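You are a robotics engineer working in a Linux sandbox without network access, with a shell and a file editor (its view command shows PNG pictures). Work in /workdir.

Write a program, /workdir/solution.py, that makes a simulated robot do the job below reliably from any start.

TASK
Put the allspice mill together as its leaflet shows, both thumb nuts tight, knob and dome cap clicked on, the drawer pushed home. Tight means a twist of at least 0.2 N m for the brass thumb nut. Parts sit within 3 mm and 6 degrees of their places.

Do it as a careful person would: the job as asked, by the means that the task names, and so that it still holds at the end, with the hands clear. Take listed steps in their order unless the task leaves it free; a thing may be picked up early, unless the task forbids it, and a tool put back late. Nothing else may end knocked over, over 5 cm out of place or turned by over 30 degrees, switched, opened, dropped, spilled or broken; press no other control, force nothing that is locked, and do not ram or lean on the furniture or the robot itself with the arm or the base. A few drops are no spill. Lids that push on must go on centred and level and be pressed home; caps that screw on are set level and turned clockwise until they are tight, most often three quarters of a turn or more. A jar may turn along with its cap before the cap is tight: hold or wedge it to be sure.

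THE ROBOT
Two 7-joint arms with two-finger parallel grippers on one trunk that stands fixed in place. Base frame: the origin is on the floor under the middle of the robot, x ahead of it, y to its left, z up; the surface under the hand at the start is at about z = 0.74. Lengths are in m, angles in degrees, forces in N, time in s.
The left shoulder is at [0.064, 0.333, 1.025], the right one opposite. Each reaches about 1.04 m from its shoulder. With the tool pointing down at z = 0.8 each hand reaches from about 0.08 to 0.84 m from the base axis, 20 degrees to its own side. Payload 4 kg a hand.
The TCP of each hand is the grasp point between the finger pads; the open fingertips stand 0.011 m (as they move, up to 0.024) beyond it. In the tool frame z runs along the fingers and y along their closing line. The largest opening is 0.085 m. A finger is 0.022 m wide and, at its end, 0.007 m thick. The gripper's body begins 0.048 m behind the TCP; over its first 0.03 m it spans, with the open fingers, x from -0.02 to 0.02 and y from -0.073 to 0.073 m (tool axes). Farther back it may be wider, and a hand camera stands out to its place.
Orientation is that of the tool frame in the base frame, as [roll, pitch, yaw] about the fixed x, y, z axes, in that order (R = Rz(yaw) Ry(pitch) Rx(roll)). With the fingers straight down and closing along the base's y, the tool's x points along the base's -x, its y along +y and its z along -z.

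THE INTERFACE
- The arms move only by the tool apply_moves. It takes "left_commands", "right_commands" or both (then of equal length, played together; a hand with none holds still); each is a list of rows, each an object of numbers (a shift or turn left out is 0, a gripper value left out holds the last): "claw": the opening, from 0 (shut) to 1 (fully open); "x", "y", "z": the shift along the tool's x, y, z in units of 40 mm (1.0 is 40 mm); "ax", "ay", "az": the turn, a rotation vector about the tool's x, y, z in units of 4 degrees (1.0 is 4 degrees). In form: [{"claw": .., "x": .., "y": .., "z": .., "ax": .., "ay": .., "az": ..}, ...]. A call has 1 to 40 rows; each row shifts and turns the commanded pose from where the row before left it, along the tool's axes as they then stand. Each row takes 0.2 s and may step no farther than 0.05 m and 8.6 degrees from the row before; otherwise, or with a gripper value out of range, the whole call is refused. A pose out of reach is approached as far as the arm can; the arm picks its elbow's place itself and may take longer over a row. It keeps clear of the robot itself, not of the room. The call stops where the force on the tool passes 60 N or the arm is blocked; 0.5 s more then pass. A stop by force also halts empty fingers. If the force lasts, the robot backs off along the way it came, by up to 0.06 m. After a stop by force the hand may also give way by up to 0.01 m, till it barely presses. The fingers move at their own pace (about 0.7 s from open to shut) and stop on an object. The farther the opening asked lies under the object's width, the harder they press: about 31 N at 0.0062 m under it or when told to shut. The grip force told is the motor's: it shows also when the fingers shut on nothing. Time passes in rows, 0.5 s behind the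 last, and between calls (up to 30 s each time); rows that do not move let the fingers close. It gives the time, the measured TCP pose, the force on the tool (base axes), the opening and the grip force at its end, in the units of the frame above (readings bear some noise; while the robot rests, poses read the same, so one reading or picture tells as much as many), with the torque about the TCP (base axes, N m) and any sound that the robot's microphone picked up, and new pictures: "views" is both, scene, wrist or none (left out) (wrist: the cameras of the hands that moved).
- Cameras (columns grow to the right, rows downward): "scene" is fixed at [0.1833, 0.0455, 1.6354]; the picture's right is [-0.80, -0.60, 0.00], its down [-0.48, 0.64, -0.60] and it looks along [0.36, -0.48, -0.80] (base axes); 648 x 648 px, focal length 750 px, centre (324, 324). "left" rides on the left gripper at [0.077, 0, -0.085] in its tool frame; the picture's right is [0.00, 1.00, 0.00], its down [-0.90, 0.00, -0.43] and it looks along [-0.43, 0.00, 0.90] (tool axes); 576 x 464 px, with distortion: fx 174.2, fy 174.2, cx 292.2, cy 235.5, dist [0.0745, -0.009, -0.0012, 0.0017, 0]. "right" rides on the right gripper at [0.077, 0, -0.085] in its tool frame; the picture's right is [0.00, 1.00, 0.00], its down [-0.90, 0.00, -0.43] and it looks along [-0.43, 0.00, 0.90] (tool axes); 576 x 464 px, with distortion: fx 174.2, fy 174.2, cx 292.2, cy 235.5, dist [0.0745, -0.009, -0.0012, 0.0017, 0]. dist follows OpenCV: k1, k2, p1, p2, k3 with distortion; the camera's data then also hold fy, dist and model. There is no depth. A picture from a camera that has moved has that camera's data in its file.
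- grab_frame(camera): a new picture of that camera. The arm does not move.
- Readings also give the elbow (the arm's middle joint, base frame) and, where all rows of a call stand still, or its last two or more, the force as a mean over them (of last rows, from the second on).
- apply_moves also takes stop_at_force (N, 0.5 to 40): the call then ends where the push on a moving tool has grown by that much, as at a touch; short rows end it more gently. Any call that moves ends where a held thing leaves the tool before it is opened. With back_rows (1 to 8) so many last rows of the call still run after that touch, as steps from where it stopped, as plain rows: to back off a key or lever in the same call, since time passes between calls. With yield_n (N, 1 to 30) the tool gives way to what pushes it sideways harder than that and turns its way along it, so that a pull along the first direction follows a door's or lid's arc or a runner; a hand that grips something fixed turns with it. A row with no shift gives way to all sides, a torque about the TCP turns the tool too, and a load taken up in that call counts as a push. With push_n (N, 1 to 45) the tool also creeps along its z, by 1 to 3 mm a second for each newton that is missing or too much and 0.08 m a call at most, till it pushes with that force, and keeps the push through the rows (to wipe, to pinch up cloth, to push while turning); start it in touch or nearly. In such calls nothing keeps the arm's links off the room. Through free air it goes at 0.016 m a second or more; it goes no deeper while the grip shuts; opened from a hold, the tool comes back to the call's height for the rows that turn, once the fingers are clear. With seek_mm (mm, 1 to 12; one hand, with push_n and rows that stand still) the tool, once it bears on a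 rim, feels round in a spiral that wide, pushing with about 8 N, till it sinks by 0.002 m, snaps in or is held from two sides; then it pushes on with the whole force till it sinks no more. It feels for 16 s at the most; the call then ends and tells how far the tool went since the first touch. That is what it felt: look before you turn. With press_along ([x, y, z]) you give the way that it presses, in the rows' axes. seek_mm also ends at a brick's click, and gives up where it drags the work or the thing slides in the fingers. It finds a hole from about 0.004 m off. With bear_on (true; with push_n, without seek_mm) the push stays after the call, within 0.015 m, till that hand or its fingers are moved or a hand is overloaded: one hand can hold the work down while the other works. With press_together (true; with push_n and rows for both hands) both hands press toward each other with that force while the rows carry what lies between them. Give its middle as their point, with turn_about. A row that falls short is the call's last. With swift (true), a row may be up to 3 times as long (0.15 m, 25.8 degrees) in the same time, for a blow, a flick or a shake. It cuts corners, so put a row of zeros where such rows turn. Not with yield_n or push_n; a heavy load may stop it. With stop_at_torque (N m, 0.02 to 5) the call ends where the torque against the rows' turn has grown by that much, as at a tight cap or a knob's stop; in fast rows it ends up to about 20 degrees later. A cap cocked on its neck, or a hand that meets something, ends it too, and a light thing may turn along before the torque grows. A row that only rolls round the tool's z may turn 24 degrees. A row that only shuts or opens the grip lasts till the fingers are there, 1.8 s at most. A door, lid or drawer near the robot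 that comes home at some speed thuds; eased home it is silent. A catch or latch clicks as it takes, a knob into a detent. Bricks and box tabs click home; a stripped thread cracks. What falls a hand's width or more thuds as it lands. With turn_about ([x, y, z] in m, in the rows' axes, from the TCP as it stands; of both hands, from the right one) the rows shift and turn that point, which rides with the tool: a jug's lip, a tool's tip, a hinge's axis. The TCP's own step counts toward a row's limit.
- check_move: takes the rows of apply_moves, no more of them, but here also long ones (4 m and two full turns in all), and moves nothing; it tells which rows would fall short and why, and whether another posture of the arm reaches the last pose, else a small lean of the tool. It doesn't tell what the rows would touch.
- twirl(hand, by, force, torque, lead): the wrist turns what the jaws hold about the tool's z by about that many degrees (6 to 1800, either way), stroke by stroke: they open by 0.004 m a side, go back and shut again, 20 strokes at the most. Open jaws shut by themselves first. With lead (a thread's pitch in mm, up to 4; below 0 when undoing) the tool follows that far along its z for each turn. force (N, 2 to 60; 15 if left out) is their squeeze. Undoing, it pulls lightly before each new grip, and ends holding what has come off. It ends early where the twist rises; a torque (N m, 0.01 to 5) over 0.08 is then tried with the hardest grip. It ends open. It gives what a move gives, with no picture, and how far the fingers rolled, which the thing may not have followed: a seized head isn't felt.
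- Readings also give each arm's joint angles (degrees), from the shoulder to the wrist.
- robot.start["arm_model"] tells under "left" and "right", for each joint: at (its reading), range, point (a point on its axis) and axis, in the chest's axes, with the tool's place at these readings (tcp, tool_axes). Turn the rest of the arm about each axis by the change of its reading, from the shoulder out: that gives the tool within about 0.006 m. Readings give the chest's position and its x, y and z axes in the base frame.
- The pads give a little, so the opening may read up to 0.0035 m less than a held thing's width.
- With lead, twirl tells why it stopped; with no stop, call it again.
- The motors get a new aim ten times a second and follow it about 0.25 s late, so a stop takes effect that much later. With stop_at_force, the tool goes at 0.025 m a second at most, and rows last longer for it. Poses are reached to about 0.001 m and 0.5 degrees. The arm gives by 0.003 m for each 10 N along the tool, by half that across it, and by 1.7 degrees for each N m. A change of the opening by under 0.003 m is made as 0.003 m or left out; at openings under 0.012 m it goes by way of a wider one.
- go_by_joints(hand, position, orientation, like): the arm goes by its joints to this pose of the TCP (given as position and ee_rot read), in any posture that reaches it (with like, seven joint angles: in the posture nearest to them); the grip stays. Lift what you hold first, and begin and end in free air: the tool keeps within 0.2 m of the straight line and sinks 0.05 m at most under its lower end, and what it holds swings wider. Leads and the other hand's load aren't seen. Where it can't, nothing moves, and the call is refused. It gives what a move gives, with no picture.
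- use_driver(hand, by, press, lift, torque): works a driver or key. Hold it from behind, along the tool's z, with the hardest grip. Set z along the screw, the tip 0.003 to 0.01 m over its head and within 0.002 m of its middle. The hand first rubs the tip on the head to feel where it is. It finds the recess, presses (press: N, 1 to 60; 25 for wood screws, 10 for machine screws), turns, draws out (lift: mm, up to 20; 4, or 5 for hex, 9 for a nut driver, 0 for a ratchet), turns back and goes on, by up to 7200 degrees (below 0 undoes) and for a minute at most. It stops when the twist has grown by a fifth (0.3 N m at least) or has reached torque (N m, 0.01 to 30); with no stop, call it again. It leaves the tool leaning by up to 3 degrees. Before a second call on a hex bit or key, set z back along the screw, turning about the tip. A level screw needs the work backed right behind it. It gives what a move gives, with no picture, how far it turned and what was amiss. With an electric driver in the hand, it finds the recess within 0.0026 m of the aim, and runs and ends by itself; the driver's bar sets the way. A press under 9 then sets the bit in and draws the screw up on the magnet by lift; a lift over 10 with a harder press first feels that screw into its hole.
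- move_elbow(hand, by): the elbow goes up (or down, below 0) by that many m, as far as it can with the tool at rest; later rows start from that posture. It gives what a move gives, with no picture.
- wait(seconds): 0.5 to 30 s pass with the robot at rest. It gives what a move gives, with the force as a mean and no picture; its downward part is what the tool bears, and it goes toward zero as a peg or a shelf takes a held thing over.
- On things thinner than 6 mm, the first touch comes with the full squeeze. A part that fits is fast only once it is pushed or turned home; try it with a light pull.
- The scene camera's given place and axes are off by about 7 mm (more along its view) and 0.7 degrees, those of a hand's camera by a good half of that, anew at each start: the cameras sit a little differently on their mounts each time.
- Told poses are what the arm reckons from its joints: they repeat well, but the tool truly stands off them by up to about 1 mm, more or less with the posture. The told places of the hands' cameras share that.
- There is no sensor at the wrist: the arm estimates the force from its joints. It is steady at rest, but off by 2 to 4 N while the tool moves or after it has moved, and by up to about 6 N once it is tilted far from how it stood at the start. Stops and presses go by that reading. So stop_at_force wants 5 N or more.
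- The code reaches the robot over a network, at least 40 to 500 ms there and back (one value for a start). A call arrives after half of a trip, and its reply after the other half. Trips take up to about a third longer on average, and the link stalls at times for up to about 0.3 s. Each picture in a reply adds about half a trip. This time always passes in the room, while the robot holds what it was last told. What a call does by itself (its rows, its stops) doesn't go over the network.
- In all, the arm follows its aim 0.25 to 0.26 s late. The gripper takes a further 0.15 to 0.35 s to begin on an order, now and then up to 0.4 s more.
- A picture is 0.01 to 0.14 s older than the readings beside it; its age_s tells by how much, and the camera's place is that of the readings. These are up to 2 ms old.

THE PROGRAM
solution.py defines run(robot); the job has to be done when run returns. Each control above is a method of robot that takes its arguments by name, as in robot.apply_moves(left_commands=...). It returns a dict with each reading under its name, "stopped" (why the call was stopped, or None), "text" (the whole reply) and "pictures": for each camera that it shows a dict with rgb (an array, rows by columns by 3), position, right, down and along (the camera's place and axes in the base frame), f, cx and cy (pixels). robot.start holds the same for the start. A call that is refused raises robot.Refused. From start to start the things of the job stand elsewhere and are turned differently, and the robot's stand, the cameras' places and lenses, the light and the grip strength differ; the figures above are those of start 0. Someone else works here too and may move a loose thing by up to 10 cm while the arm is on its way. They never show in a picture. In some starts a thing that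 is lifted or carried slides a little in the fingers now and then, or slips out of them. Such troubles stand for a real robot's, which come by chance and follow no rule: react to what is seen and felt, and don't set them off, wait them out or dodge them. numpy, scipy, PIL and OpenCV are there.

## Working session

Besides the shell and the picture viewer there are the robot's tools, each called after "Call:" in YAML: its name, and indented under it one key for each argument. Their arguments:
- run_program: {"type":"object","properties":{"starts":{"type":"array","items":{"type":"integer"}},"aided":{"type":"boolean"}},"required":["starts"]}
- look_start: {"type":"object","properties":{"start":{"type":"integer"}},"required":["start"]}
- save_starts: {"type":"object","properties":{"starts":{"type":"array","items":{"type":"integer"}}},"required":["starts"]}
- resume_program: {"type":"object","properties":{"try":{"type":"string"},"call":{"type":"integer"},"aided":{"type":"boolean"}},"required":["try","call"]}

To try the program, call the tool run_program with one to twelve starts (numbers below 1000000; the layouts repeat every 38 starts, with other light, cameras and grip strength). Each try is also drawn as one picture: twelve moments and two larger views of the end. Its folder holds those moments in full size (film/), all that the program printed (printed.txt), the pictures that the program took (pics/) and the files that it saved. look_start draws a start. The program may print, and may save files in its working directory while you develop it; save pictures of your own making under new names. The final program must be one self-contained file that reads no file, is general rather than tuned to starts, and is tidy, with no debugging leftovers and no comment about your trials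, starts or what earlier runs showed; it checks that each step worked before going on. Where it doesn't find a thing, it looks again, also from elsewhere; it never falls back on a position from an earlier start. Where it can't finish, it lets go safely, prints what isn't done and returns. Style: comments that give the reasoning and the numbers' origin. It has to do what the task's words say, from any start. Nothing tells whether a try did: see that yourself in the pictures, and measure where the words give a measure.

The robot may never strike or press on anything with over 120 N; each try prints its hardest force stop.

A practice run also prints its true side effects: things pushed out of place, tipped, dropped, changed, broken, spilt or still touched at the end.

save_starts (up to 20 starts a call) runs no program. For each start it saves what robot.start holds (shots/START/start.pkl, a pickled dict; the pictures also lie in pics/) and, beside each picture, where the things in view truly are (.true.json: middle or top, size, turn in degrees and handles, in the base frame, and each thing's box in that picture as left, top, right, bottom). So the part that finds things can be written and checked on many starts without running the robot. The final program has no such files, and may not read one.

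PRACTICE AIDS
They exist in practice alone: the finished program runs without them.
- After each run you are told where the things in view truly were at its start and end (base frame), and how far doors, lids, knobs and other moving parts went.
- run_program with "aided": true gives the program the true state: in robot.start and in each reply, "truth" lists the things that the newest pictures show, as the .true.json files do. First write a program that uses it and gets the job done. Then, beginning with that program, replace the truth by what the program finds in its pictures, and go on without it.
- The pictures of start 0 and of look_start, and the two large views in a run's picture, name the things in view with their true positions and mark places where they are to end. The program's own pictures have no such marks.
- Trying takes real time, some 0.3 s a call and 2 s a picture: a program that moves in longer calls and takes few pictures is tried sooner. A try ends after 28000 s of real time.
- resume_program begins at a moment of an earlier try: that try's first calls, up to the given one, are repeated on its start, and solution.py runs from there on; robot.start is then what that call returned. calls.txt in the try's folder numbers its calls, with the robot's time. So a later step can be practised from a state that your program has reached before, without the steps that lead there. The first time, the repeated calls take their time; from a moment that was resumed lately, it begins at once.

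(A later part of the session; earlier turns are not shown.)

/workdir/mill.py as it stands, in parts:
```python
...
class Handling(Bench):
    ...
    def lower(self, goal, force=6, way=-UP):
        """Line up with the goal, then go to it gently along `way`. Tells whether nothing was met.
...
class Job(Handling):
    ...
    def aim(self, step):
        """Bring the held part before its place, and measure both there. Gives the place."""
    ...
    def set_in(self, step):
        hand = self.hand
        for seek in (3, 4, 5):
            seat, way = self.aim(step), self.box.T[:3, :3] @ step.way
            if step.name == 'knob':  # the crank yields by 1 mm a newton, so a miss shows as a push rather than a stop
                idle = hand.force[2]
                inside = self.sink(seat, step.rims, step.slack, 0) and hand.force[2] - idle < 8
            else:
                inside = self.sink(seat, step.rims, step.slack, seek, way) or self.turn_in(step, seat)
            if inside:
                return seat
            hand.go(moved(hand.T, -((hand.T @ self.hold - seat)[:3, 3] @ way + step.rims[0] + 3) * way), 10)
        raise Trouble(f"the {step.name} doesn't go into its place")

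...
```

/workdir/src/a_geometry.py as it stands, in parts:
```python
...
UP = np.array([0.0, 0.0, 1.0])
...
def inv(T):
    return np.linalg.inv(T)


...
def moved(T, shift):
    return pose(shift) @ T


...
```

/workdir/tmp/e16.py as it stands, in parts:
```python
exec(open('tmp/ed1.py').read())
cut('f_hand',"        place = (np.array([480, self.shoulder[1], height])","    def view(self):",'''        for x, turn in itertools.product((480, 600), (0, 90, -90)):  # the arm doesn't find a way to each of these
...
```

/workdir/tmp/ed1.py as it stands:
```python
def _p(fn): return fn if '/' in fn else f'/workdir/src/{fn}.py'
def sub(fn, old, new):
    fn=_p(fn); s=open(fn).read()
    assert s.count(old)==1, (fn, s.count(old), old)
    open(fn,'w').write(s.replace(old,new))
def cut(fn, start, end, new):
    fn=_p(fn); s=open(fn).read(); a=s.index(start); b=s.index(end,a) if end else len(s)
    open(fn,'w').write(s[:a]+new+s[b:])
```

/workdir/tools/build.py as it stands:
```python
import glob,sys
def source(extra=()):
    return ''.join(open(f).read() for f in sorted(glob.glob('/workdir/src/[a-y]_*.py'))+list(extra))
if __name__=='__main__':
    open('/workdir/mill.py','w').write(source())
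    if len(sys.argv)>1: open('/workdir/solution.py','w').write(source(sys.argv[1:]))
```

```bash
cd /workdir && cat src/i_bench.py; cat tmp/dbg.py
```

```text
# ---------------------------------------------------------------------------
# What stands where, and moving about above it
# ---------------------------------------------------------------------------

LOOKOUT = 250  # above the table: the camera sees half of the bench, and the fingers clear the mill and the signs
ALOFT = 330  # above the table: even a hand that sinks by 50 mm clears the leaflet, which is 265 mm tall


class Bench:
    def __init__(self, hand):
        self.hand = hand
        self.table, self.stand, self.clutter = TABLE, None, np.zeros((0, 3))
        self.box, self.placed, self.loose = None, [], []
        self.held, self.hold = None, None  # the part in the hand, and its pose in the tool's frame
        self.sweeps = self.surveys = 0
        self.first_views = self.laid_out = None  # the pictures of the first sweep, and the parts as they stood then

    @property
    def parts(self):
        return [p for p in (self.box, *self.placed, *self.loose) if p and not p.lost]

    def shapes(self, *without):
        return [(p.shape, p.T) for p in self.parts if p not in without] + [(STAND, self.stand)] * (self.stand is not None)

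    def obstacles(self, *without):
        return np.vstack([self.clutter] + [p.points for p in self.parts if p not in without])

    def headroom(self, poses):
        """How high the hand, with what it holds, is above whatever lies within 20 mm of it, at each of the poses."""
        def squares(points):
            return tuple(np.clip(np.int32((points[:, :2] + (500, 1400)) / 5), 0, 399).T)

        points, tops = self.obstacles(self.held), np.full((400, 400), self.table + 10)  # stereo misses lower things
        np.maximum.at(tops, squares(points), points[:, 2])
        tops = ndimage.maximum_filter(tops, 9)
        own = np.vstack([hand_points(0), hand_points(OPEN)] if self.held is None else
                        [hand_points(self.held.width), apply(self.hold, self.held.rims)])
        return np.array([np.min(points[:, 2] - tops[squares(points)]) for points in (apply(T, own) for T in poses)])

    def route(self, goal, pace, margin):
        """The corners of a way to the goal: up, across with this margin above all that stands there, and down."""
        hand = self.hand
        if apart(hand.T, goal) < 12 and abs(hand.yaw_at(goal) - hand.yaw) < 10:
            return [goal]
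        way = hand.way_to(goal, pace)
        heights = np.array([T[2, 3] for T in way])
        if self.held:
            heights[1:-1] = heights.min()
        for _ in range(3):  # a pose that is raised may have to come nearer, and so pass over other things
            way = [hand.within_reach(moved(T, (z - T[2, 3]) * UP)) for T, z in zip(way, heights)]
            needed = np.maximum(heights, ndimage.maximum_filter1d(heights + margin - self.headroom(way), 3))
            heights = np.minimum(np.maximum.accumulate(needed), np.maximum.accumulate(needed[::-1])[::-1])
        way = [moved(T, (z - T[2, 3]) * UP) for T, z in zip(way, heights)]
        return [way[0], *way, way[-1], goal]

    def travel(self, goal, width=None, look=True):
        """Go to the goal, if need be by way of a better posture. A part is carried low and at half pace."""
        hand = self.hand
        pace, margin = (25, 15) if self.held else (45, 30)
        for again in (False, True):
            arrived = hand.through(self.route(goal, pace, margin), pace, width=width, look=look)
            self.check_hold()
            if again or not (hand.flipped or hand.stopped == 'out of reach'):
                break
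            hand.unwind(self.table + ALOFT)
        if not arrived:
            raise Trouble(f'the arm stopped on its way ({hand.stopped})')

    def check_hold(self):
        """The pads give by up to 3.5 mm; a narrower opening means that the part is gone."""
        if self.held and (self.hand.width < self.held.width - 5 or 'left the tool' in str(self.hand.stopped)):
            part, self.held = self.held, None
            part.T, part.lost = self.hand.T @ self.hold, True
            raise Trouble(f'the {part.name} slipped out of the fingers')

    def cleared(self, T):
        """About this pose: higher or nearer, if things or the arm's reach ask for it."""
        for _ in range(3):
            T = self.hand.within_reach(moved(T, max(15 - self.headroom([T])[0], 0) * UP))
        return T

    def look_from(self, T):
        self.travel(self.cleared(T), None if self.held else OPEN)
        return self.hand.view()

    def look_round(self, place, height, backs=(10, 50, -25, -60)):
        """Three pictures of a place, with the camera to three sides of it.

        The hand stands back by the first of `backs`, unless another lets it come lower or see past the mill."""
        middle, around_it = self.hand.middle_yaw(pose(place)), place + Block(*[around(10)] * 3).corners()

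        def stand(turn):
            poses = [self.cleared(tool_pose(place + height * UP, middle + turn) @ flat(back)) for back in backs]
            costs = [T[2, 3] + 200 * hidden(around_it, (T @ TOLD_MOUNT)[:3, 3], self.shapes()).mean() for T in poses]
            return poses[np.argmin(costs + np.abs(np.subtract(backs, backs[0])) / 2)]

        return [self.look_from(stand(turn)) for turn in ((-100, 0, 100) if self.hand.yaw < middle else (100, 0, -100))]

    def sweep(self, yaw=90):
        """Pictures of the whole bench, about 90 mm apart: along a near line, and back along an arc at full reach.

        A last line leads past the next kit's sign, whose top can't be seen from the first, nor edge-on from the arc."""
        height, stops, self.sweeps = TABLE + LOOKOUT, [], self.sweeps + 1
        if self.sweeps > 16:
            raise RuntimeError('looking for the parts again and again has led nowhere')
        for y in np.linspace(-90, -720, 8):
            stops.append(tool_pose((420, y, height), yaw))
        for bearing in np.linspace(-30, 26, 8):
            stops.append(tool_pose(apply(flat(*self.hand.shoulder[:2], height, bearing), (655, 0, 0)), yaw + bearing))
        for y in np.linspace(-130, 140, 4):
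            stops.append(tool_pose((570, y, height), yaw))
        return [self.look_from(T) for T in stops]

    def survey(self):
        """Find the box, the loose parts and whatever else stands about.

        Every other time the camera is on the hand's other side, so that it sees what was hidden before."""
        views = self.sweep(270 if self.surveys % 2 else 90)
        self.surveys += 1
        self.first_views = self.first_views or list(views)
        if not self.box:
            self.use_mount(mount_of(finger_sight(views)[1]), views)
        self.clutter = relief(views, self.table)
        if self.placed:
            self.find_mill(views)
        else:
            self.find_box(views)
        plan, self.loose = Plan(views), [part for part in self.loose if not part.lost]
        found = [(merit, name, T) for name in LOOKS if self.lacks(name) for merit, T in sightings(plan, name, self.table)]
        known = len(self.loose)
        for _, name, T in sorted(found, key=lambda f: -f[0]):  # where two parts claim a thing, the surer one gets it
            if self.lacks(name) and self.is_free(T):
                self.loose.append(Part(name, lug_turn(views, T) if name == 'burr' else T))
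        self.clutter = relief(views, self.table, [p.points for p in self.parts])
        self.find_stand()
        if self.laid_out is None:
            self.laid_out = [copy.copy(p) for p in self.parts]
        else:  # from afar, a part that has fallen on its head looks upright
            for part in self.loose[known:]:
                part.lost = not self.examine(part, part.T)

    def find_stand(self):
        """Stereo misses much of the stand, so the two parts on it have to tell where it is."""
        bridge, spindle = (next((p for p in self.loose if p.name == name), None) for name in ('bridge', 'spindle'))
        if self.stand is None and bridge and spindle:
            self.stand = max(bridge.T, bridge.T @ flat(yaw=180), key=lambda T: (inv(T) @ spindle.T)[1, 3])
        if self.stand is not None:
            board = STAND.solids[0]
            top = np.insert(grid((board.half[0], 6), (board.half[1], 5)), 2, board.half[2], axis=1) + board.middle
            self.clutter = np.vstack([self.clutter, apply(self.stand, top)])

    def lacks(self, name):
        return sum(p.name == name for p in self.parts) < 1 + (name == 'nut')

    def find_box(self, views):
        """Find the bare box, and measure the camera's mount on it. Adds three near pictures to the views."""
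        boxes = sightings(Plan(views), 'box', self.table)
        if not boxes:
            raise Trouble("the mill's box wasn't found")
        B = boxes[0][1]
        close = self.look_round(B[:3, 3], 185, (10,))
        B = fit_upright(best_outlines(close, SHAPES['box'], B), B, 5, 2)[0]
        B = max(B, B @ flat(yaw=180), key=lambda T: opening_mark(views + close, T))
        mount, B = calibrate(views + close, close + [o.view for o in best_outlines(views, SHAPES['box'], B)], B)
        views += close
        self.use_mount(mount, views)
        self.table, self.box = B[2, 3], Part('box', B)

    def find_mill(self, views):
        """Find the box with the parts on it: where it was, unless it matches clearly better elsewhere."""
        def fitted(B, bonus=0.0):
            on_it = [(p.shape, B @ inv(self.box.T) @ p.T) for p in self.placed]
            B, merit = fit_upright(best_outlines(views, SHAPES['box'], B, on_it), B, 5, 4)
            return merit + bonus, B

        others = [max(T, T @ flat(yaw=180), key=lambda B: opening_mark(views, B))
                  for _, T in Plan(views).candidates(SHAPES['box'], self.table, LOOKS['box'].levels, 180, 3)]
        self.shift_mill(max(fitted(self.box.T, 0.1), *map(fitted, others), key=lambda m: m[0])[1])

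    def shift_mill(self, B):
        change = B @ inv(self.box.T)
        for part in (self.box, *self.placed):
            part.T = change @ part.T

    def use_mount(self, mount, views):
        self.hand.mount = mount
        for view in (*views, *self.first_views):
            view.mount = mount

    def is_free(self, T):
        """Whether no known part takes up this place."""
        return all(p.shape.distance(apply(inv(p.T), T[:3, 3] + 3 * UP)) > 3 and apart(p.T, T) > 12 for p in self.parts)

    def spot(self, part, view):
        """Measure a part's place in a near picture; tells whether it is still there."""
        merit, T = recognise([view], part.name, part.T, 9)
        if merit < LOOKS[part.name].least:
            return False
        T = recognise([view], part.name, T, 1)[1]
        part.T = part.home = lug_turn([view], T) if part.name == 'burr' else T
        return True

    def floors(self, place, reach):
        """The heights on which something may lie that is within reach of a place: the table, the stand, the mill."""
        tops = [(self.stand, STAND.solids[0]), (self.box.T, SHAPES['box'].solids[2])]
        tops += [(p.T, Block(around(66), around(26), (0, p.shape.height))) for p in self.placed if p.name == 'bridge']
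        return [self.table] + [T[2, 3] + top.spans[2][1] for T, top in tops if T is not None
                               and Block(*top.spans[:2], around(1e4)).distance(apply(inv(T), (*place, 0))) < reach]

    def examine(self, part, T):
        """Look from three sides at a part that lies at about T, and find how it lies. Tells whether it is there."""
        place, known, long = apply(T, part.shape.middle), self.shapes(part), part.name in LONG
        views = self.look_round(place, norm(part.rims - part.shape.middle).max() + 40)
        views, reach, least = [without_known(view, known) for view in views], 16 + 8 * long, LOOKS[part.name].least
        floors, foot = self.floors(place[:2], 10 + 50 * long), apply(T, part.rims)[:, 2].min()
        if foot > self.table + 50 and np.abs(np.subtract(floors, foot)).min() > 3:  # in its seat
            floors.append(foot)
            if part.name == 'spindle' and lean_of(T) < 4:  # from afar it doesn't show on the box's grain
                reach = 56

        def find(middle, reach):
            level = locate(views, part.name, middle, floors, reach, known)
            if long or level[0] > least:
                return level
            leaning = locate(views, part.name, middle, floors, reach, known, leaning=True)  # on the edge of something
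            return leaning if leaning[0] > level[0] + 0.05 else level

        merit, T = find(place[:2], reach)
        found = apply(T, part.shape.middle)[:2]
        if np.abs(found - place[:2]).max() > reach - 4:  # at the edge of the search, a wrong pose may match best
            merit, T = max((merit, T), find(found, min(reach, 24)), key=lambda f: f[0])
        rivals = [p for p in self.parts if p is not part and (p in self.loose or p.name == part.name)]
        if merit < min(max(0.65 * least, 0.29), least):
            return False
        if any(p.shape.distance(apply(inv(p.T) @ T, part.shape.middle)) < 0 for p in rivals):  # that part is what was seen
            return False
        if sum(apart(T, empty) < 30 for empty in part.empty) > 1:  # something there only looks like it
            return False
        if lean_of(T) < 5:
            T = flat(*T[:3, 3], yaw_of(T))
            T = lug_turn(views, T) if part.name == 'burr' else T
        part.T = part.home = T
        return True

    def leads(self, part):
        """Poses in which a lost part may lie, the likeliest first: among the things that weren't there at the first sweep."""
        known = self.shapes()
        taken = [old.points for old in self.laid_out if all(apart(old.T, p.T) > 1.5 for p in self.parts)]
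        views = [without_known(without_old(view, first, self.table, taken), known)
                 for view, first in zip(self.sweep(), self.first_views)]
        size = max(part.shape.radius, part.shape.height / 2) * (0.6 if part.name in LONG else 1)
        places, middle = new_things(views, BENCH, self.table + 12, size, 5), self.box.T[:2, 3]
        for floor in self.floors(middle, 0)[1:]:
            places += new_things(views, np.add.outer(middle, around(90)), floor + 12, size, 2)
        found = [locate(views, part.name, place, self.floors(place, size + 20), size / 2 + 8, known) for place in places]
        return [T for _, T in sorted(found, key=lambda f: -f[0])]

    def search(self, part, goal):
        """Find a part that has fallen or been moved. If it fell near its goal, that is the first place to look."""
        if part is self.box:
            raise Astray("the box isn't where it was")
        near = apart(part.T, goal) < 60
        if not (near and self.examine(part, goal) or any(self.examine(part, T) for T in [*self.leads(part), *[goal] * (not near)])):
            raise Astray(f"the {part.name} isn't to be found")
        part.lost = False

    def open_places(self, part, keep_off=()):
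        """Places among the laid-out parts, well within reach, where a part can be set down: the openest and nearest first."""
< truncated lines 271-327 >
...parts=[(p.name,p.T,p in j.placed,p is j.held) for p in j.parts],hold=j.hold,truth=list(_TRUTH.values()),table=j.table,stand=j.stand,**more)
    pickle.dump(d,open('views.pkl','ab'))
def wrapm(cls,name):
    def deco(f):
        orig=getattr(cls,name); setattr(cls,name,lambda s,*a,**k:f(orig,s,*a,**k))
    return deco
def true_of(j,part):
    c=[t for t in _TRUTH.values() if _N.get(t['name'])==part.name]
    if not c: return ''
    t=min(c,key=lambda t:norm(np.array(t['centre'][:2])*1000-part.T[:2,3]))
    return f"truth {np.array(t['centre'])*1000} foot {t['foot_top_z'][0]*1000:.0f} yaw {t['yaw']} tilt {t['tilt']}"
def in_box(j,part):
    return [(apply(inv(j.box.T),np.array(t['centre'])*1000).round().tolist(),t['tilt']) for t in _TRUTH.values() if _N.get(t['name'])==part.name]
def true_hold(j):
    part=j.held; c=[t for t in j.hand.reply.get('truth') or [] if _N.get(t['name'])==part.name]
    if not c: return ''
    T=j.hand.T@j.first_hold; mid=apply(T,(35.5*(part.name=='crank'),0,dict(spindle=58.8,crank=9.4,drawer=20).get(part.name,part.shape.height/2)))
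    t=min(c,key=lambda t:norm(np.array(t['centre'])*1000-mid)); d=(np.array(t['centre'])*1000-mid)@j.hand.T[:3,:3]
    return f"TRUE {d.round(1)} tilt {t['tilt']} (thought {lean_of(T):.0f})"+(' SLID' if norm(d)>2.2 or abs(t['tilt']-lean_of(T))>2 else '')
@wrapm(Bench,'survey')
def _(o,j):
    o(j); P('mount',V6(inv(TOLD_MOUNT)@j.hand.mount),'table %.1f'%j.table,'bias',np.median(j.hand.biases,axis=0),'cpu %.0f'%_time.process_time())
    P(len(j.parts),' '.join(f'{p.name} {p.T[0,3]:.0f},{p.T[1,3]:.0f},{yaw_of(p.T):.0f};' for p in j.parts))
    if j.surveys==1: dump(j,'bench.pkl'); pickle.dump([pack(v) for v in j.first_views],open('first.pkl','wb'))
def dump(j,fn): pickle.dump(dict(parts=[(p.name,p.T) for p in j.parts],clutter=j.clutter,table=j.table,mount=j.hand.mount,start={k:v for k,v in j.hand.robot.start.items() if k!='pictures'}),open(fn,'wb'))
def state(j):
    d={k:v for k,v in j.__dict__.items() if k not in('hand','first_views')}; ps=lambda p:p and {k:v for k,v in vars(p).items() if k not in('shape','grip','rims')}
    d.update(laid_out=[ps(p) for p in j.laid_out],box=ps(j.box),placed=[ps(p) for p in j.placed],loose=[ps(p) for p in j.loose],held=None,n=j.hand.robot.n,mount=j.hand.mount,biases=j.hand.biases[-9:])
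    pickle.dump(d,open(f'state{j.hand.robot.n}.pkl','wb')); P('STATE at call',j.hand.robot.n,'placed',len(j.placed))
@wrapm(Job,'do_step')
def _(o,j,*a):
    state(j); return o(j,*a)
@wrapm(Bench,'spot')
def _(o,j,part,view):
    keep('spot',j,view,name=part.name); T=part.T; r=o(j,part,view)
    m=recognise([view],part.name,part.T,1)[0]
    P('spot',part.name,r,'merit %.2f'%m,'moved',(part.T-T)[:2,3],'%.1f'%yaw_of(inv(T)@part.T),'tool yaw %.0f tilt %.0f'%(j.hand.yaw,j.hand.tilt),'' if r else true_of(j,part))
    shot(f'spot {part.name} {m:.2f}',view,[(part.shape,part.T,(),False)]); return r
@wrapm(Handling,'fit_hold')
def _(o,j,views):
    view=views[-1]; keep('hold',j,view,name=j.held.name,first=j.first_hold); k,s,g=o(j,views); pads=flat(z=fingertip(j.hand.width)-5)
    f=lambda H:V6(inv(pads)@H@inv(j.first_hold)@pads)[[0,2,4]].round(1)
    P('hold',j.held.name,len(views),'kept',f(k),'slid',f(s),'gain %.2f'%g,'w %.1f'%j.hand.width,'yaw %.0f tilt %.0f'%(j.hand.yaw,j.hand.tilt),true_hold(j))
    hid=[(Shape(*gripper_blocks(j.held.width)),view.tool)]
    shot(f'hold {j.held.name} {g:.2f}',view,[(j.held.shape,view.tool@H,hid,True) for H in ((k,s) if g>0.03 else (k,))]); return k,s,g
@wrapm(Job,'measure_box')
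def _(o,j,view,*a,**k):
    B=j.box.T; m=fit_upright(j.outlines(j.box,[view]),B,5,2)[1]; o(j,view,*a,**k); P('box q %.2f'%m,(j.box.T-B)[:2,3],'%.2f'%yaw_of(inv(B)@j.box.T)); return m
@wrapm(Job,'measure_part')
def _(o,j,part,views):
    keep('check',j,list(views),name=part.name); m=o(j,part,views); P('part',part.name,len(views),'q %.2f'%m,V6(inv(j.box.T)@part.T).round(1),true_of(j,part),'box yaw %.1f'%yaw_of(j.box.T))
    view=views[-1]; hid=[(p.shape,p.T) for p in (j.box,*j.placed) if p is not part]+([(j.held.shape,view.tool@j.hold)] if j.held else [])
    shot(f'part {part.name} {m:.2f}',view,[(part.shape,part.T,hid,False)]); return m
@wrapm(Handling,'sink')
def _(o,j,seat,*a,**k):
    n=j.hand.robot.n; r=o(j,seat,*a,**k); P('sink',j.held.name,r,'calls',j.hand.robot.n-n,'off (box frame)',((j.hand.T@j.hold-seat)[:3,3]@j.box.T[:3,:3]).round(1),'F',j.hand.force); return r
def lie(part,T): return f"mid {apply(T,part.shape.middle).round(1)} lean {lean_of(T):.0f} axis {np.degrees(np.arctan2(T[1,2],T[0,2])):.0f} yaw {yaw_of(T):.0f}"
_VIEWS=[]
@wrapm(Bench,'look_round')
def _(o,j,*a):
    _VIEWS[:]=o(j,*a); return list(_VIEWS)
@wrapm(Bench,'sweep')
def _(o,j,*a):
    v=o(j,*a)
    if j.surveys: keep('sweep',j,list(v),lost=[p.name for p in j.loose if p.lost])
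    return v
_locate=locate
def locate(views,name,place,floors,reach,known=(),leaning=False):
    t=_time.process_time(); m,T=_locate(views,name,place,floors,reach,known,leaning); _LAST[:]=m,T
    P('  locate',name,len(views),'leaning' if leaning else '',reach,np.round(place),np.round(floors),'merit %.2f'%m,lie(Part(name,T),T),'cpu %.1f'%(_time.process_time()-t)); return m,T
_LAST=[]
@wrapm(Bench,'examine')
def _(o,j,part,T):
    r=o(j,part,T); keep('examine',j,list(_VIEWS),name=part.name,guess=T,found=list(_LAST),own=[p is part for p in j.parts]); P('examine',part.name,r,'rest',part.rest,true_of(j,Part(part.name,_LAST[1])))
    for v in _VIEWS[::2]: shot(f'exam {part.name} {_LAST[0]:.2f}',v,[(part.shape,_LAST[1],(),False)])
    return r
@wrapm(Bench,'search')
def _(o,j,part,goal):
    try: o(j,part,goal)
    finally: P('searched',part.name,not part.lost,true_of(j,part),'in box frame',in_box(j,part))
@wrapm(Job,'dropped_in')
def _(o,j,part,step):
    lost=part.lost; r=o(j,part,step)
    if lost: P('dropped_in',part.name,r,'lost',part.lost,in_box(j,part))
    return r
@wrapm(Handling,'choose_grip')
def _(o,j,part,*a):
    G,w=o(j,part,*a); P('grip',part.name,G[:3,3].round(),np.round(tool_angles(G)),w,'room',part.room); return G,w
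@wrapm(Handling,'plan_turn')
def _(o,j,part,*a,**k):
    t=_time.process_time(); r=o(j,part,*a,**k)
    P('plan',part.name,k,'cost %.1f'%r[0],*([] if r[1] is None else ['pick',r[2][:3,3].round(),np.round(tool_angles(r[2])),'put',r[3][:3,3].round(),np.round(tool_angles(r[3]))]),'cpu %.1f'%(_time.process_time()-t)); return r
@wrapm(Job,'square_spindle')
def _(o,j,*a):
    P('square before',true_of(j,j.fitted('spindle')),'box yaw %.1f'%yaw_of(j.box.T))
    try: o(j,*a)
    finally: j.hand.robot.grab_frame(camera='right'); P('square after',true_of(j,j.fitted('spindle')))
@wrapm(Job,'screw_down')
def _(o,j,*a):
    j.hand.robot.grab_frame(camera='right'); P('nut before',true_of(j,j.placed[-1]))
    try: o(j,*a)
    finally: P('nut after',true_of(j,j.placed[-1]),'turned %.0f'%j.placed[-1].turned)
@wrapm(Job,'box_way')
def _(o,j,hd):
    t=_time.process_time(); w,c=o(j,hd); P('box way',hd,w and ((w[-1]-j.box.T)[:2,3],yaw_of(inv(j.box.T)@w[-1])),[p.name for p in c],'cpu %.1f'%(_time.process_time()-t)); return w,c
_ti=Trouble.__init__
def _t(s,m): P('TROUBLE',m); _ti(s,m)
Trouble.__init__=_t
def resumed(robot,folder,n):
    """A Job in the state that an earlier try had at call n."""
    b=pickle.load(open(f'/workdir/runs/{folder}/bench.pkl','rb')); spy=Spy(robot); spy.start={**b['start'],**robot.start}; spy.n=n
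    j=_J[0]=Job(spy); d=pickle.load(open(f'/workdir/runs/{folder}/state{n}.pkl','rb'))
    def mk(t): p=Part(t['name'],t['T']); vars(p).update(t); return p
    j.hand.mount,j.hand.biases=d.pop('mount'),d.pop('biases'); d.pop('mill_rims'); d.pop('n'); j.__dict__.update(d)
    j.box=mk(j.box); j.laid_out=[mk(t) for t in j.laid_out]; j.placed=[mk(t) for t in j.placed]; j.loose=[mk(t) for t in j.loose]; pickle.dump(b,open('bench.pkl','wb'))
    first=pickle.load(open(f'/workdir/runs/{folder}/first.pkl','rb')); pickle.dump(first,open('first.pkl','wb')); j.first_views=[unpack(v) for v in first]
    return j
def guarded(f):
    try: f()
    except Exception: traceback.print_exc(file=_LOG); print(traceback.format_exc()[-200:])
def full(j):
    j.prepare(); j.assemble(); P('DONE'); print('DONE',j.hand.reply['clock']); j.withdraw()
def drop(j,part,step,rng):
    """Carry the part toward its seat and open the fingers somewhere on the way."""
    send=Hand.send
    def dropping(h,rows,width=None,**k):
        Hand.send=send; T=h.T; ok=[]
        for i,r in enumerate(rows):
            T=T@pose([r[a]*40 for a in 'xyz'],[r['a'+a]*4 for a in 'xyz'])
            if i and apart(T,j.box.T)>135: ok.append(i)
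        i=int(rng.choice(ok)) if ok else 1
        rows=rows[:i+3]; rows[max(i-2,0)]['claw']=min((part.width+14)/85,1); send(h,rows); P('DROP',part.name,'from',(h.T@j.hold)[:3,3]); h.grip(0); return False
    Hand.send=dropping
    try: j.aim(step)
    except Trouble: pass
def drops(j,names,rng):
    j.prepare()
    for name in names:
        number=[s.name for s in STEPS].index(name); step=STEPS[number]; t0=j.hand.reply['clock']
        try:
            if name=='spindle' and not j.placed: j.attempt(j.do_step,0)
            part=next(p for p in j.loose if p.name==name); points=j.obstacles(part)
            def get(): j.take(part,j.seats(step),lambda tool:j.seat_cost(step,tool,points))
            def tries(f):
                for k in range(4):
                    try:
                        if j.held: j.put_back()
                        return f()
                    except Trouble as e:
                        if k==3 or isinstance(e,Astray): raise
            tries(get); drop(j,part,step,rng)
            if name=='spindle': tries(lambda:j.place(step))
            else: tries(get); j.put_back()
            P('RECOVERED',name,'%.0f s'%(j.hand.reply['clock']-t0)); print('ok',name,end='; ')
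        except Trouble as e: P('FAILED',name,e); print('FAILED',name,end='; '); j.held=None; j.hand.grip(OPEN)
        except TimeUp: raise
        except Exception: traceback.print_exc(file=_LOG); print('BUG',name,end='; '); j.held=None; j.hand.grip(OPEN)
def start_of(robot):
    import os,re,glob
    m=re.search(r'start(\d+)',os.getcwd())
    if m: return int(m[1])
    for f in glob.glob('/workdir/shots/*/key.txt'):
        if open(f).read()==str(robot.start['right_position']): return int(f.split('/')[-2])
DROPS={7:'spindle nut crank cap drawer',2:'spindle nut crank cap drawer',3:'burr bush ring knob nut',4:'spindle hopper bridge knob bush',5:'crank drawer nut burr cap',6:'ring bridge hopper crank spindle'}
def truth_of(j,part):
    c=[t for t in _TRUTH.values() if _N.get(t['name'])==part.name]
    return min(c,key=lambda t:norm(np.array(t['centre'][:2])*1000-apply(part.T,part.shape.middle)[:2]))
def recentre(j,part,T):
    part.T=T; t=truth_of(j,part); part.T=moved(T,np.array(t['centre'])*1000-apply(T,part.shape.middle)); return t
def flips(j,rng):
    """Data: turn upright parts onto their sides and heads."""
    j.prepare(); parts=[p for p in j.loose if p.name!='bridge']; rng.shuffle(parts)
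    for part in parts:
        try:
            mid=part.shape.middle; F=pose(mid)@pose(turn=(0,180,0))@pose(-mid)
            if part.name in ('spindle','crank','drawer','hopper','ring'):
                place=j.open_places(part)[0]; j.take(part,[flat(*place,j.table)],j.hand.strain)
                tool=tool_pose((*place,j.table+rng.uniform(90,150)+40*(part.name=='spindle')),j.hand.middle_yaw(pose((*place,0)))+rng.uniform(-90,90),rng.choice([-55,-45,35]))
                j.travel(tool,look=False); part.T=j.hand.T@j.hold; j.held=None; j.hand.grip(OPEN); j.hand.stay(12)
                part.lost=True; j.look_from(tool_pose((*place,j.table+250),j.hand.yaw)); t=recentre(j,part,flat(*place,j.table))
                part.lost=not j.examine(part,moved(part.T,(*rng.uniform(-8,8,2),0)))
                continue
            recentre(j,part,part.T)
            for stroke in range(2):
                part.T=part.T@F; cost,*plan=j.plan_turn(part,*j.open_floor(part))
                if cost>8: part.T=part.T@F; break
                goal=j.grip_fallen(part,*plan); j.travel(moved(goal,25*UP),look=False); j.lower(moved(goal,-3*UP))
                T=part.T=j.hand.T@j.hold@F; j.let_go(part.width); t=recentre(j,part,T); T=part.T
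                j.examine(part,moved(T,(*rng.uniform(-8,8,2),0))); P('EXPECT',part.name,lie(part,T),'GOT',lie(part,part.T),'true tilt',t['tilt'])
                if abs(t['tilt']-lean_of(T))>30: break
                if norm(part.T[:3,2]-T[:3,2])>0.5: recentre(j,part,T)
                if part.name in ('cap','knob'): break
        except Trouble as e:
            P('FAILED',part.name,e); j.held=None; j.hand.grip(OPEN)
    j.withdraw()
def slips(j,rng,plan):
    """The full job; the parts in the plan leave the fingers 0.8 to 4.5 s after they are lifted."""
    grasp,send,armed=Handling.grasp,Hand.send,[]
    def grasping(s,part,G,width):
        grasp(s,part,G,width); armed.clear()
        if part.name in plan and s.placed_count==len(s.placed): plan.remove(part.name); armed[:]=[rng.uniform(0.8,4.5)+rng.choice([0,0,1.5])]
    def sending(h,rows,width=None,**k):
        if not(armed and j.held): return send(h,rows,width,**k)
        if armed[0]>0.2*len(rows)+0.4:
            t=h.reply['clock']; r=send(h,rows,width,**k); armed[0]-=h.reply['clock']-t; return r
        i=min(max(int(armed[0]/0.2),0),len(rows)-1); armed.clear(); part=j.held
        rows=rows[:i+3]; rows[max(i-2,0)]['claw']=min((part.width+14)/85,1); send(h,rows)
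        P('DROP',part.name,'row',i,'from (box frame)',(inv(j.box.T)@h.T@j.hold)[:3,3].round()); h.stay(5); h.grip(0); return False
    place=Job.place
    def placing(s,step): s.placed_count=len(s.placed); return place(s,step)
    j.placed_count=-1; Handling.grasp,Hand.send,Job.place=grasping,sending,placing
    P('PLAN',plan); full(j)
RES={115:('029_start21',41),114:('029_start27',42),197:('029_start25',61),177:('029_start33',63),1083:('029_start37',362),350:('029_start23',124),393:('029_start20',142),102:('029_start24',33)}
def run(robot):
    c=robot.start['clock']
    if c>5:
        k=min(RES,key=lambda k:abs(k-c)); j=resumed(robot,*RES[k]); _LIMIT[0]=c+600; P('resumed',RES[k],c)
        def go():
            for number in range(len(j.placed),min(len(j.placed)+MORE,12)): j.attempt(j.do_step,number); print('step ok',STEPS[number].name,j.hand.reply['clock'])
        guarded(go); P('end cpu %.0f'%_time.process_time()); return
    j=_J[0]=Job(Spy(robot)); s=globals()['s0']=start_of(robot); P('start',s)
    rng=np.random.default_rng(int(abs(robot.start['right_position'][0])*1e4+abs(robot.start['right_position'][1])*1e7)+SEED)
    plan=[str(n) for n in rng.permutation([s.name for s in STEPS])[:COUNT]]
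    guarded(lambda:slips(j,rng,plan) if MODE=='slips' else full(j))
    P('end cpu %.0f'%_time.process_time()); _LOG.close()
MORE=1; MODE='slips'; SEED=0; COUNT=5; _LIMIT[0]=2100
```

```bash
cd /workdir && ls runs | tail -40 | tr '\n' ' '; echo; d=$(ls -d runs/034_start154*); ls $d; tail -30 $d/calls.txt | cut -c1-200
```

```text
028_start21 028_start23 028_start24 028_start27 028_start28 028_start32 028_start33 028_start34 028_start35 028_start36 028_start37 029_start20 029_start21 029_start22 029_start23 029_start24 029_start25 029_start27 029_start28 029_start32 029_start33 029_start35 029_start37 030_start21 031_start27 032_start25 033_start33 034_start154 034_start157 034_start159 034_start160 034_start161 034_start162 034_start165 034_start170 034_start178 034_start181 034_start182 034_start183 035_start182 
calls.txt
film
film.png
pics
printed.txt
solution.py
363 1073.6 s apply_moves
364 1078.1 s apply_moves
365 1079.5 s apply_moves
366 1081.1 s apply_moves
367 1086.1 s apply_moves
368 1103.6 s apply_moves
369 1120.7 s apply_moves
370 1122.0 s apply_moves
371 1123.0 s apply_moves
372 1126.0 s apply_moves
373 1129.0 s apply_moves
374 1130.4 s apply_moves
375 1133.4 s apply_moves
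376 1136.5 s apply_moves
377 1137.7 s apply_moves
378 1140.6 s apply_moves
379 1143.7 s apply_moves
380 1144.9 s apply_moves
381 1146.2 s apply_moves
382 1147.8 s apply_moves
383 1150.9 s apply_moves
384 1152.3 s apply_moves
385 1153.8 s apply_moves
386 1156.3 s apply_moves
387 1159.8 s apply_moves
388 1163.7 s apply_moves
389 1166.1 s apply_moves
390 1167.2 s apply_moves
391 1168.6 s apply_moves
392 1172.8 s apply_moves
```

```bash
cd /workdir && cat src/a_geometry.py src/b_parts.py | head -240
```

```text
import collections
import contextlib
import copy
import functools
import itertools

import cv2
import numpy as np
from scipy import ndimage
from scipy.spatial.transform import Rotation

cv2.setNumThreads(1)

# ---------------------------------------------------------------------------
# Poses: 4 x 4 matrices, in millimetres and degrees
# ---------------------------------------------------------------------------

UP = np.array([0.0, 0.0, 1.0])


def pose(place=(0, 0, 0), turn=(0, 0, 0)):
    """A pose from a place and a rotation vector."""
    T = np.eye(4)
    T[:3, :3] = cv2.Rodrigues(np.radians(np.asarray(turn, float)))[0]
    T[:3, 3] = place
    return T


def flat(x=0.0, y=0.0, z=0.0, yaw=0.0):
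    """The pose of something that stands upright."""
    return pose((x, y, z), (0, 0, yaw))


def inv(T):
    return np.linalg.inv(T)


def apply(T, points):
    return np.asarray(points, float) @ T[:3, :3].T + T[:3, 3]


def moved(T, shift):
    return pose(shift) @ T


def turn_of(T):
    return np.degrees(Rotation.from_matrix(T[:3, :3]).as_rotvec())


def yaw_of(T):
    return np.degrees(np.arctan2(T[1, 0], T[0, 0]))


def lean_of(T):
    return np.degrees(np.arccos(np.clip(T[2, 2], -1, 1)))


def wrap(angle, period=360):
    return (angle + period / 2) % period - period / 2


def norm(v):
    return np.linalg.norm(v, axis=-1)


def apart(A, B):
    """How far two poses lie from each other, seen from above."""
    return norm(A[:2, 3] - B[:2, 3])


# ---------------------------------------------------------------------------
# Solids: they tell how far a point is from them, and where a camera sees edges
# ---------------------------------------------------------------------------

def line(a, b, step):
    """Points along a straight edge and its direction; the rounded ends are left out."""
    a, b = np.array(a, float), np.array(b, float)
    length = norm(b - a)
    share = (np.arange(n := max(int(length / step), 1)) + 1) / (n + 1)
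    return np.hstack([a + share[:, None] * (b - a), np.tile((b - a) / length, (n, 1))])


class Block:
    def __init__(self, x, y, z):
        self.spans = x, y, z
        self.middle = np.mean(self.spans, axis=1)
        self.half = np.abs(np.diff(self.spans)[:, 0]) / 2

    def distance(self, points):
        out = np.abs(points - self.middle) - self.half
        return np.maximum(np.maximum(out[..., 0], out[..., 1]), out[..., 2])

    def corners(self):
        return np.array(list(itertools.product(*self.spans)), float)

    def edges(self, eye, step):
        return np.vstack([line(a, b, step) for a, b in itertools.combinations(self.corners(), 2) if np.sum(a != b) == 1])


class Lathe:
    """A turned shape, given by (radius, height) pairs from the foot up; `at` is its pose in the part."""

    def __init__(self, *profile, at=flat()):
        self.r, self.z = np.array(profile, float).T
        self.at, self.back = at, inv(at)

    def distance(self, points):
        x, y, z = np.moveaxis(apply(self.back, points), -1, 0)
        return np.maximum(np.hypot(x, y) - np.interp(z, self.z, self.r), np.maximum(self.z[0] - z, z - self.z[-1]))

    def corners(self):
        a = np.radians(np.arange(0, 360, 30))
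        return apply(self.at, np.vstack([np.c_[r * np.cos(a), r * np.sin(a), z + 0 * a] for r, z in zip(self.r, self.z)]))

    def edges(self, eye, step):
        ex, ey, ez = apply(self.back, eye)
        off, bearing = max(np.hypot(ex, ey), 1e-3), np.arctan2(ey, ex)
        sides = np.c_[np.diff(self.z), -np.diff(self.r)]
        normals = np.vstack([(0, -1), sides / norm(sides)[:, None], (0, 1)])
        found = []
        for i, (r, z) in enumerate(zip(self.r, self.z)):
            # A rim shows if it is sharp, or where the surface turns away from the eye.
            a = np.linspace(0, 2 * np.pi, max(int(2 * np.pi * r / step), 4), endpoint=False)
            c, s = np.cos(bearing + a), np.sin(bearing + a)
            below, above = (nr * (off * np.cos(a) - r) + nz * (ez - z) > 0 for nr, nz in normals[i:i + 2])
            shows = (below != above) | (normals[i] @ normals[i + 1] < 0.6)
            found.append(np.c_[r * c, r * s, z + 0 * a, -s, c, 0 * a][shows])
            # The flank above it shows along the two lines that the eye grazes.
            nr, nz = normals[i + 1]
            if nr > 0 and abs(graze := (nr * r - nz * (ez - z)) / (nr * off)) < 1:
                for b in (bearing - np.arccos(graze), bearing + np.arccos(graze)):
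                    ends = [(self.r[j] * np.cos(b), self.r[j] * np.sin(b), self.z[j]) for j in (i, i + 1)]
                    found.append(line(*ends, step))
        e = np.vstack(found)
        return np.hstack([apply(self.at, e[:, :3]), e[:, 3:] @ self.at[:3, :3].T])


def cylinder(r, z0, z1, x=0, y=0):
    return Lathe((r, z0), (r, z1), at=flat(x, y))


class Shape:
    """Solids with holes taken out of them."""

    def __init__(self, *solids, holes=()):
        self.solids, self.holes = solids, holes
        self.points = np.vstack([s.corners() for s in solids])
        self.middle = (self.points.min(axis=0) + self.points.max(axis=0)) / 2
        self.height = self.points[:, 2].max()
        self.radius = norm(self.points[:, :2]).max()

    def distance(self, points):
        d = np.min([s.distance(points) for s in self.solids], axis=0)
        for hole in self.holes:
            d = np.maximum(d, -hole.distance(points))
        return d

    def on_surface(self, points):
        """Which points are neither buried nor in thin air."""
        inside = self.distance(points[:, None] + Block(*[(-0.3, 0.3)] * 3).corners()) < 0
        return inside.any(axis=1) & ~inside.all(axis=1)

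    def hides(self, points, eye):
        """Which of the points lie behind this shape, found by walking their lines of sight."""
        way = (eye - points) / norm(eye - points)[:, None]
        size = np.hypot(self.radius, self.height)
        walked = np.maximum(-np.sum(points * way, axis=1) - size, 0.6)
        hidden = np.zeros(len(points), bool)
        going = np.flatnonzero(norm(np.cross(points, way)) < size)
        while len(going):
            at = points[going] + walked[going, None] * way[going]
            d = self.distance(at)
            hidden[going] = d < -0.1
            walked[going] += np.maximum(d, 0.6 + walked[going] / 20)
            going = going[(d >= -0.1) & (np.sum(at * way[going], axis=1) < size)]
        return hidden

    def edges(self, eye, step):
        """Points on the edges that show from the eye, each with the edge's direction."""
        e = np.vstack([s.edges(eye, step) for s in (*self.solids, *self.holes)])
        e = e[self.on_surface(e[:, :3])]
        return e[~self.hides(e[:, :3], eye)]


# ---------------------------------------------------------------------------
# The mill's parts, as measured in the hand camera's pictures. z = 0 is a part's foot.
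# ---------------------------------------------------------------------------

def around(half):
    return -half, half


POST = 52  # the two posts stand this far from the middle, along the box's x; the drawer side is its -y
PIN = 72  # from the crank's square hole to the pin for the knob, along the crank's x

SHAPES = dict(
    box=Shape(Block(around(69.5), around(69.5), (0, 10)),
              Block(around(59.5), around(57.7), (10, 53.7)),
              Block(around(65.9), around(62.9), (53.7, 67.5)),
              cylinder(24.2, 67.5, 74.4),
              *[cylinder(5.7, 67.5, 113.9, x) for x in around(POST)],
              *[cylinder(2.8, 113.9, 132.2, x) for x in around(POST)],
              holes=[cylinder(21, 67.5, 76), Block(around(30), around(3.2), (67.5, 76)),
                     *[cylinder(2.8, 56, 67.5, 0, y) for y in (-10.2, 0, 10.2)],
                     Block(around(26.9), (-57.7, 30), (10, 53))]),
    burr=Shape(cylinder(19.7, 0, 20), Block(around(24), around(3), (0, 6.2)), holes=[Lathe((14, 0), (16.6, 20))]),
    spindle=Shape(cylinder(2.5, 0, 11), Lathe((12.4, 11), (5.6, 33)), cylinder(3.9, 33, 92),
                  Block(around(2.9), around(2.9), (92, 106)), cylinder(2.55, 106, 118)),
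    hopper=Shape(cylinder(28.1, 0, 46.1), holes=[cylinder(26, 0, 46.1)]),
    bridge=Shape(Block(around(65.9), around(12), (0, 7.7)),
                 holes=[cylinder(6.5, 0, 7.7), *[cylinder(3.5, 0, 7.7, x) for x in around(POST)]]),
    nut=Shape(cylinder(6.4, 0, 4), cylinder(12.9, 4, 13.8), holes=[cylinder(3.2, 0, 13.8)]),
    bush=Shape(cylinder(5.8, 0, 7.6), cylinder(9.3, 7.6, 19.4), holes=[cylinder(4.35, 0, 19.4)]),
    ring=Shape(cylinder(16.9, 0.5, 13.6), holes=[cylinder(4.4, 0, 13.6)]),
    crank=Shape(Block(around(9.75), around(9.75), (0, 13.6)), Block((9.75, 73.5), around(7.5), (0, 4.5)),
                cylinder(7.5, 0, 4.5, 73.5), cylinder(2.45, 4.5, 19, PIN),
                holes=[Block(around(3.25), around(3.25), (0, 13.6))]),
    cap=Shape(Lathe((8.6, 0), (8.7, 12), (6.7, 16.7), (0.5, 17.8))),
    knob=Shape(Lathe((8.4, 0), (11.3, 5.7), (12, 11.7), (12.4, 17.7), (11.9, 22.7), (10.4, 26.2), (0.5, 27.8))),
    drawer=Shape(Block(around(25.8), (-27, 54), (0, 39)), Block(around(28.7), (-33.5, -27), (0, 39.5)),
                 Lathe((4.7, 0), (8.1, 7), (9, 11), (8.9, 15), (5.1, 18), (0.5, 18.8), at=pose((0, -33.5, 22), (90, 0, 0))),
                 holes=[Block(around(23), (-27, 51.2), (3.6, 39))]),
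)
ROUND = 'burr', 'spindle', 'hopper', 'nut', 'bush', 'ring', 'cap', 'knob'
# The stand, in the frame of the bridge as it is laid out on its ribs. The spindle stands in the smaller hole.
STAND = Shape(Block(around(78), (-23, 77), (-23, -7)), *[Block((x - 3, x + 3), around(18), (-7, 0)) for x in around(34)],
              holes=[cylinder(3, -19, -7, 35, 55), cylinder(6.5, -19, -7, -35, 55)])
```

```bash
cd /workdir && for d in runs/027_start* runs/034_start*; do python3 - $d <<'E'
import sys
d=sys.argv[1]
L=[l.split() for l in open(d+'/calls.txt') if l[0].isdigit()]
t=[float(l[1]) for l in L]
dt=[b-a for a,b in zip(t,t[1:])]
print(d[5:],len(t),t[-1],' '.join('%.0f'%x for x in dt[-32:]))
E
done; cat tmp/j1.py | head -40
```

```text
027_start114 431 1329.2 2 2 2 2 3 2 2 2 14 2 2 2 2 2 2 2 3 2 2 2 2 2 2 2 3 2 2 2 16 5 5 4
027_start115 340 845.9 1 5 1 2 2 2 1 2 1 3 3 2 1 1 2 4 3 2 2 5 2 1 3 1 1 2 3 4 2 1 1 3
027_start117 1803 5140.0 2 2 2 10 4 4 4 8 2 2 2 2 2 2 2 3 2 2 2 2 2 2 2 2 2 2 2 10 4 4 4 3
027_start118 297 697.7 1 5 1 1 2 2 1 2 1 3 3 1 1 1 1 6 3 2 1 5 1 1 3 1 1 2 3 4 2 2 1 3
027_start120 318 849.2 2 1 2 4 3 2 2 4 1 2 17 17 17 1 1 3 3 1 3 3 1 2 3 2 1 2 3 4 2 1 1 4
027_start125 333 799.1 3 2 1 5 2 2 1 2 2 2 1 1 1 3 4 3 2 1 7 1 1 1 3 1 1 2 3 4 2 1 1 4
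027_start126 407 1153.6 2 1 2 2 1 2 1 3 3 2 1 1 2 4 3 2 2 4 1 2 2 3 2 1 2 3 2 4 3 1 2 3
027_start128 310 793.8 2 2 1 1 2 2 1 2 1 2 3 1 2 1 2 4 3 2 1 7 1 2 3 2 1 7 3 4 2 1 1 4
027_start129 305 778.1 2 1 5 3 2 2 4 1 2 2 2 1 2 1 3 4 3 2 2 5 2 2 3 1 1 2 3 4 3 1 2 4
027_start130 299 714.3 1 4 1 1 2 2 1 2 1 3 3 1 1 1 1 4 3 2 1 5 1 1 3 1 2 2 3 4 2 1 1 3
027_start131 325 808.1 5 1 2 2 1 2 1 2 1 2 3 1 2 1 2 4 3 2 1 7 1 2 3 1 1 7 3 4 2 1 1 4
027_start133 342 833.1 2 3 2 2 2 2 2 2 3 2 2 2 34 4 4 6 3 2 1 6 1 1 3 1 1 2 3 4 2 1 1 3
034_start154 392 1172.8 3 2 2 4 1 2 5 18 17 1 1 3 3 1 3 3 1 3 3 1 1 2 3 1 2 2 4 4 2 1 1 4
034_start157 436 2195.5 2 2 2 2 2 2 2 3 2 2 2 2 2 2 2 2 2 2 2 33 4 4 18 4 4 22 4 4 18 4 4 33
034_start159 297 776.8 3 1 3 3 2 2 5 1 1 2 2 1 2 1 3 3 3 2 2 4 1 2 3 1 1 2 3 4 2 1 1 3
034_start160 314 745.0 1 4 3 2 1 4 1 1 2 2 1 1 1 2 3 3 2 1 6 1 1 2 3 1 1 2 3 4 2 1 1 4
034_start161 333 934.7 1 5 1 2 2 2 1 2 1 3 3 2 1 1 2 7 3 2 1 4 1 2 3 2 1 2 3 4 2 1 2 3
034_start162 375 1037.0 2 4 1 1 2 2 1 2 1 3 3 2 2 1 2 5 3 2 2 7 1 2 3 1 1 7 4 4 2 1 2 3
034_start165 303 762.3 1 4 3 2 2 6 1 1 2 2 1 2 1 3 8 3 2 1 9 4 1 1 3 1 1 7 3 4 2 1 1 3
034_start170 355 881.1 4 1 1 2 1 2 1 2 1 2 3 2 2 1 2 5 3 2 1 6 1 2 3 1 1 2 3 4 2 1 1 4
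034_start178 320 855.0 2 8 3 2 2 6 1 2 2 17 17 17 1 1 3 3 2 3 4 1 2 3 1 2 2 3 4 2 1 1 3 1
034_start181 450 1305.8 17 1 3 2 2 1 1 1 1 1 1 3 2 1 4 2 3 1 1 2 8 6 7 1 1 2 3 4 2 1 1 3
034_start182 355 1364.4 1 5 5 5 1 5 5 18 5 5 5 14 3 2 2 1 5 5 5 2 5 5 18 6 5 5 7 3 2 2 2 3
034_start183 347 976.9 2 1 5 3 2 1 7 1 2 2 2 1 2 1 3 7 3 2 2 8 1 2 3 1 1 2 3 4 2 1 1 4
exec(open('/workdir/tools/rp.py').read())
def V6(T): return np.r_[T[:3,3],turn_of(T)]
ims=[]
for f,B,sets in (('034_start154',flat(652,-370,740,-82),[[417],[425,426],[428,429],[431,432]]),('034_start181',flat(683,-431,740,-104),[[442,443],[451,452],[461,462],[487,488]])):
    j=job(f); j.box.T=B=moved(B,(0,0,j.table-740)); put(j,11); part=next(p for p in j.loose if p.name=='drawer'); j.held=part; part.width=51.6
    j.hold=j.first_hold=inv(grip_pose(part.grip,270,-20))
    for ns in sets:
        views=[load(f,n,51.6,j.hand.mount) for n in ns]; pads=flat(z=fingertip(51.6)-5)
        g=lambda H:V6(inv(pads)@H@inv(j.first_hold)@pads)[[0,2,4]].round(1)
        k,s,gain=j.fit_hold(views); j.hold=s if gain>0.07 else k
        j.hand.tilt=0; j.measure_box(views[0],False)
        D=inv(j.box.T)@views[0].tool
        print(f[4:],ns,'kept',g(k),'slid',g(s),'gain %.2f'%gain,'| rear bottom',apply(D@k,(0,54,0)),apply(D@s,(0,54,0)),'front bottom',apply(D@k,(0,-33,0))[2].round(1),apply(D@s,(0,-33,0))[2].round(1))
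        v=views[0]; ims.append(crop(v,apply(v.tool@k,(0,5,25)),[(part.shape,v.tool@k),(part.shape,v.tool@s)],125,320,str(ns)))
sheet(ims,4)
```

```bash
cd /workdir && export OMP_NUM_THREADS=1 OPENBLAS_NUM_THREADS=1 && cp -r src tmp/src_ctx12_a && python3 - <<'E'
exec(open('tmp/ed1.py').read())
sub('k_job',"""            seat, way = self.aim(step), self.box.T[:3, :3] @ step.way
            if step.name == 'knob':""","""            seat, way = self.aim(step), self.box.T[:3, :3] @ step.way
            if step.name == 'drawer':  # its far end may hang low: lift it over the base's edge, to just before the top's
                self.lower(moved(seat @ inv(self.hold), 3 * UP - (step.rims[0] - 3.5) * way), way=way)
            if step.name == 'knob':""")
E
python3 tools/build.py && python3 tools/build.py tmp/dbg.py && (timeout 250 python3 tmp/mock.py 200 2>&1 | tail -8 | cut -c1-250) ; cat tmp/h3.py
```

```text
rkdir/solution.py", line 1939, in aim
    self.measure_box(view, step.name != 'drawer')
    ~~~~~~~~~~~~~~~~^^^^^^^^^^^^^^^^^^^^^^^^^^^^^
TypeError: mb() takes 2 positional arguments but 3 were given

maxrss MB 220.58984375
exec(open('/workdir/tools/rp.py').read())
import time
rng=np.random.default_rng(0); j=Job(R()); res=[]
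recs=[d for p in ('029_start22','029_start32','026_start47','026_start64') for d in records(p,'check')]
for d in recs[::3]:
    v=unpack(d['view'][-1]); ps=[(Part(n,T),pl,h) for n,T,pl,h in d['parts']]
    j.box=ps[0][0]; j.placed=[p for p,pl,h in ps if pl]; j.held=next((p for p,pl,h in ps if h),None); j.hold=d['hold']; j.hand.tilt=tool_angles(v.tool)[1]
    B=j.box.T; out=[]
    for dist in (12,25,45,90):
        a=rng.uniform(0,6.28); j.shift_mill(moved(B@flat(yaw=rng.uniform(-1,1)*dist/2.2),(dist*np.cos(a),dist*np.sin(a),0))); B1=j.box.T; t=time.time()
        m0=fit_upright(j.outlines(j.box,[v]),B1,5,2)[1]
        try: j.measure_box(v); r='%.1f/%.1f'%(apart(j.box.T,B),abs(yaw_of(inv(B)@j.box.T)))
        except Astray: r='astray'
        out.append(f'{m0:.2f} {r} ({time.time()-t:.1f}s)'); j.shift_mill(B)
    print(d['run'][4:],d['name'],' | '.join(out),flush=True)
```

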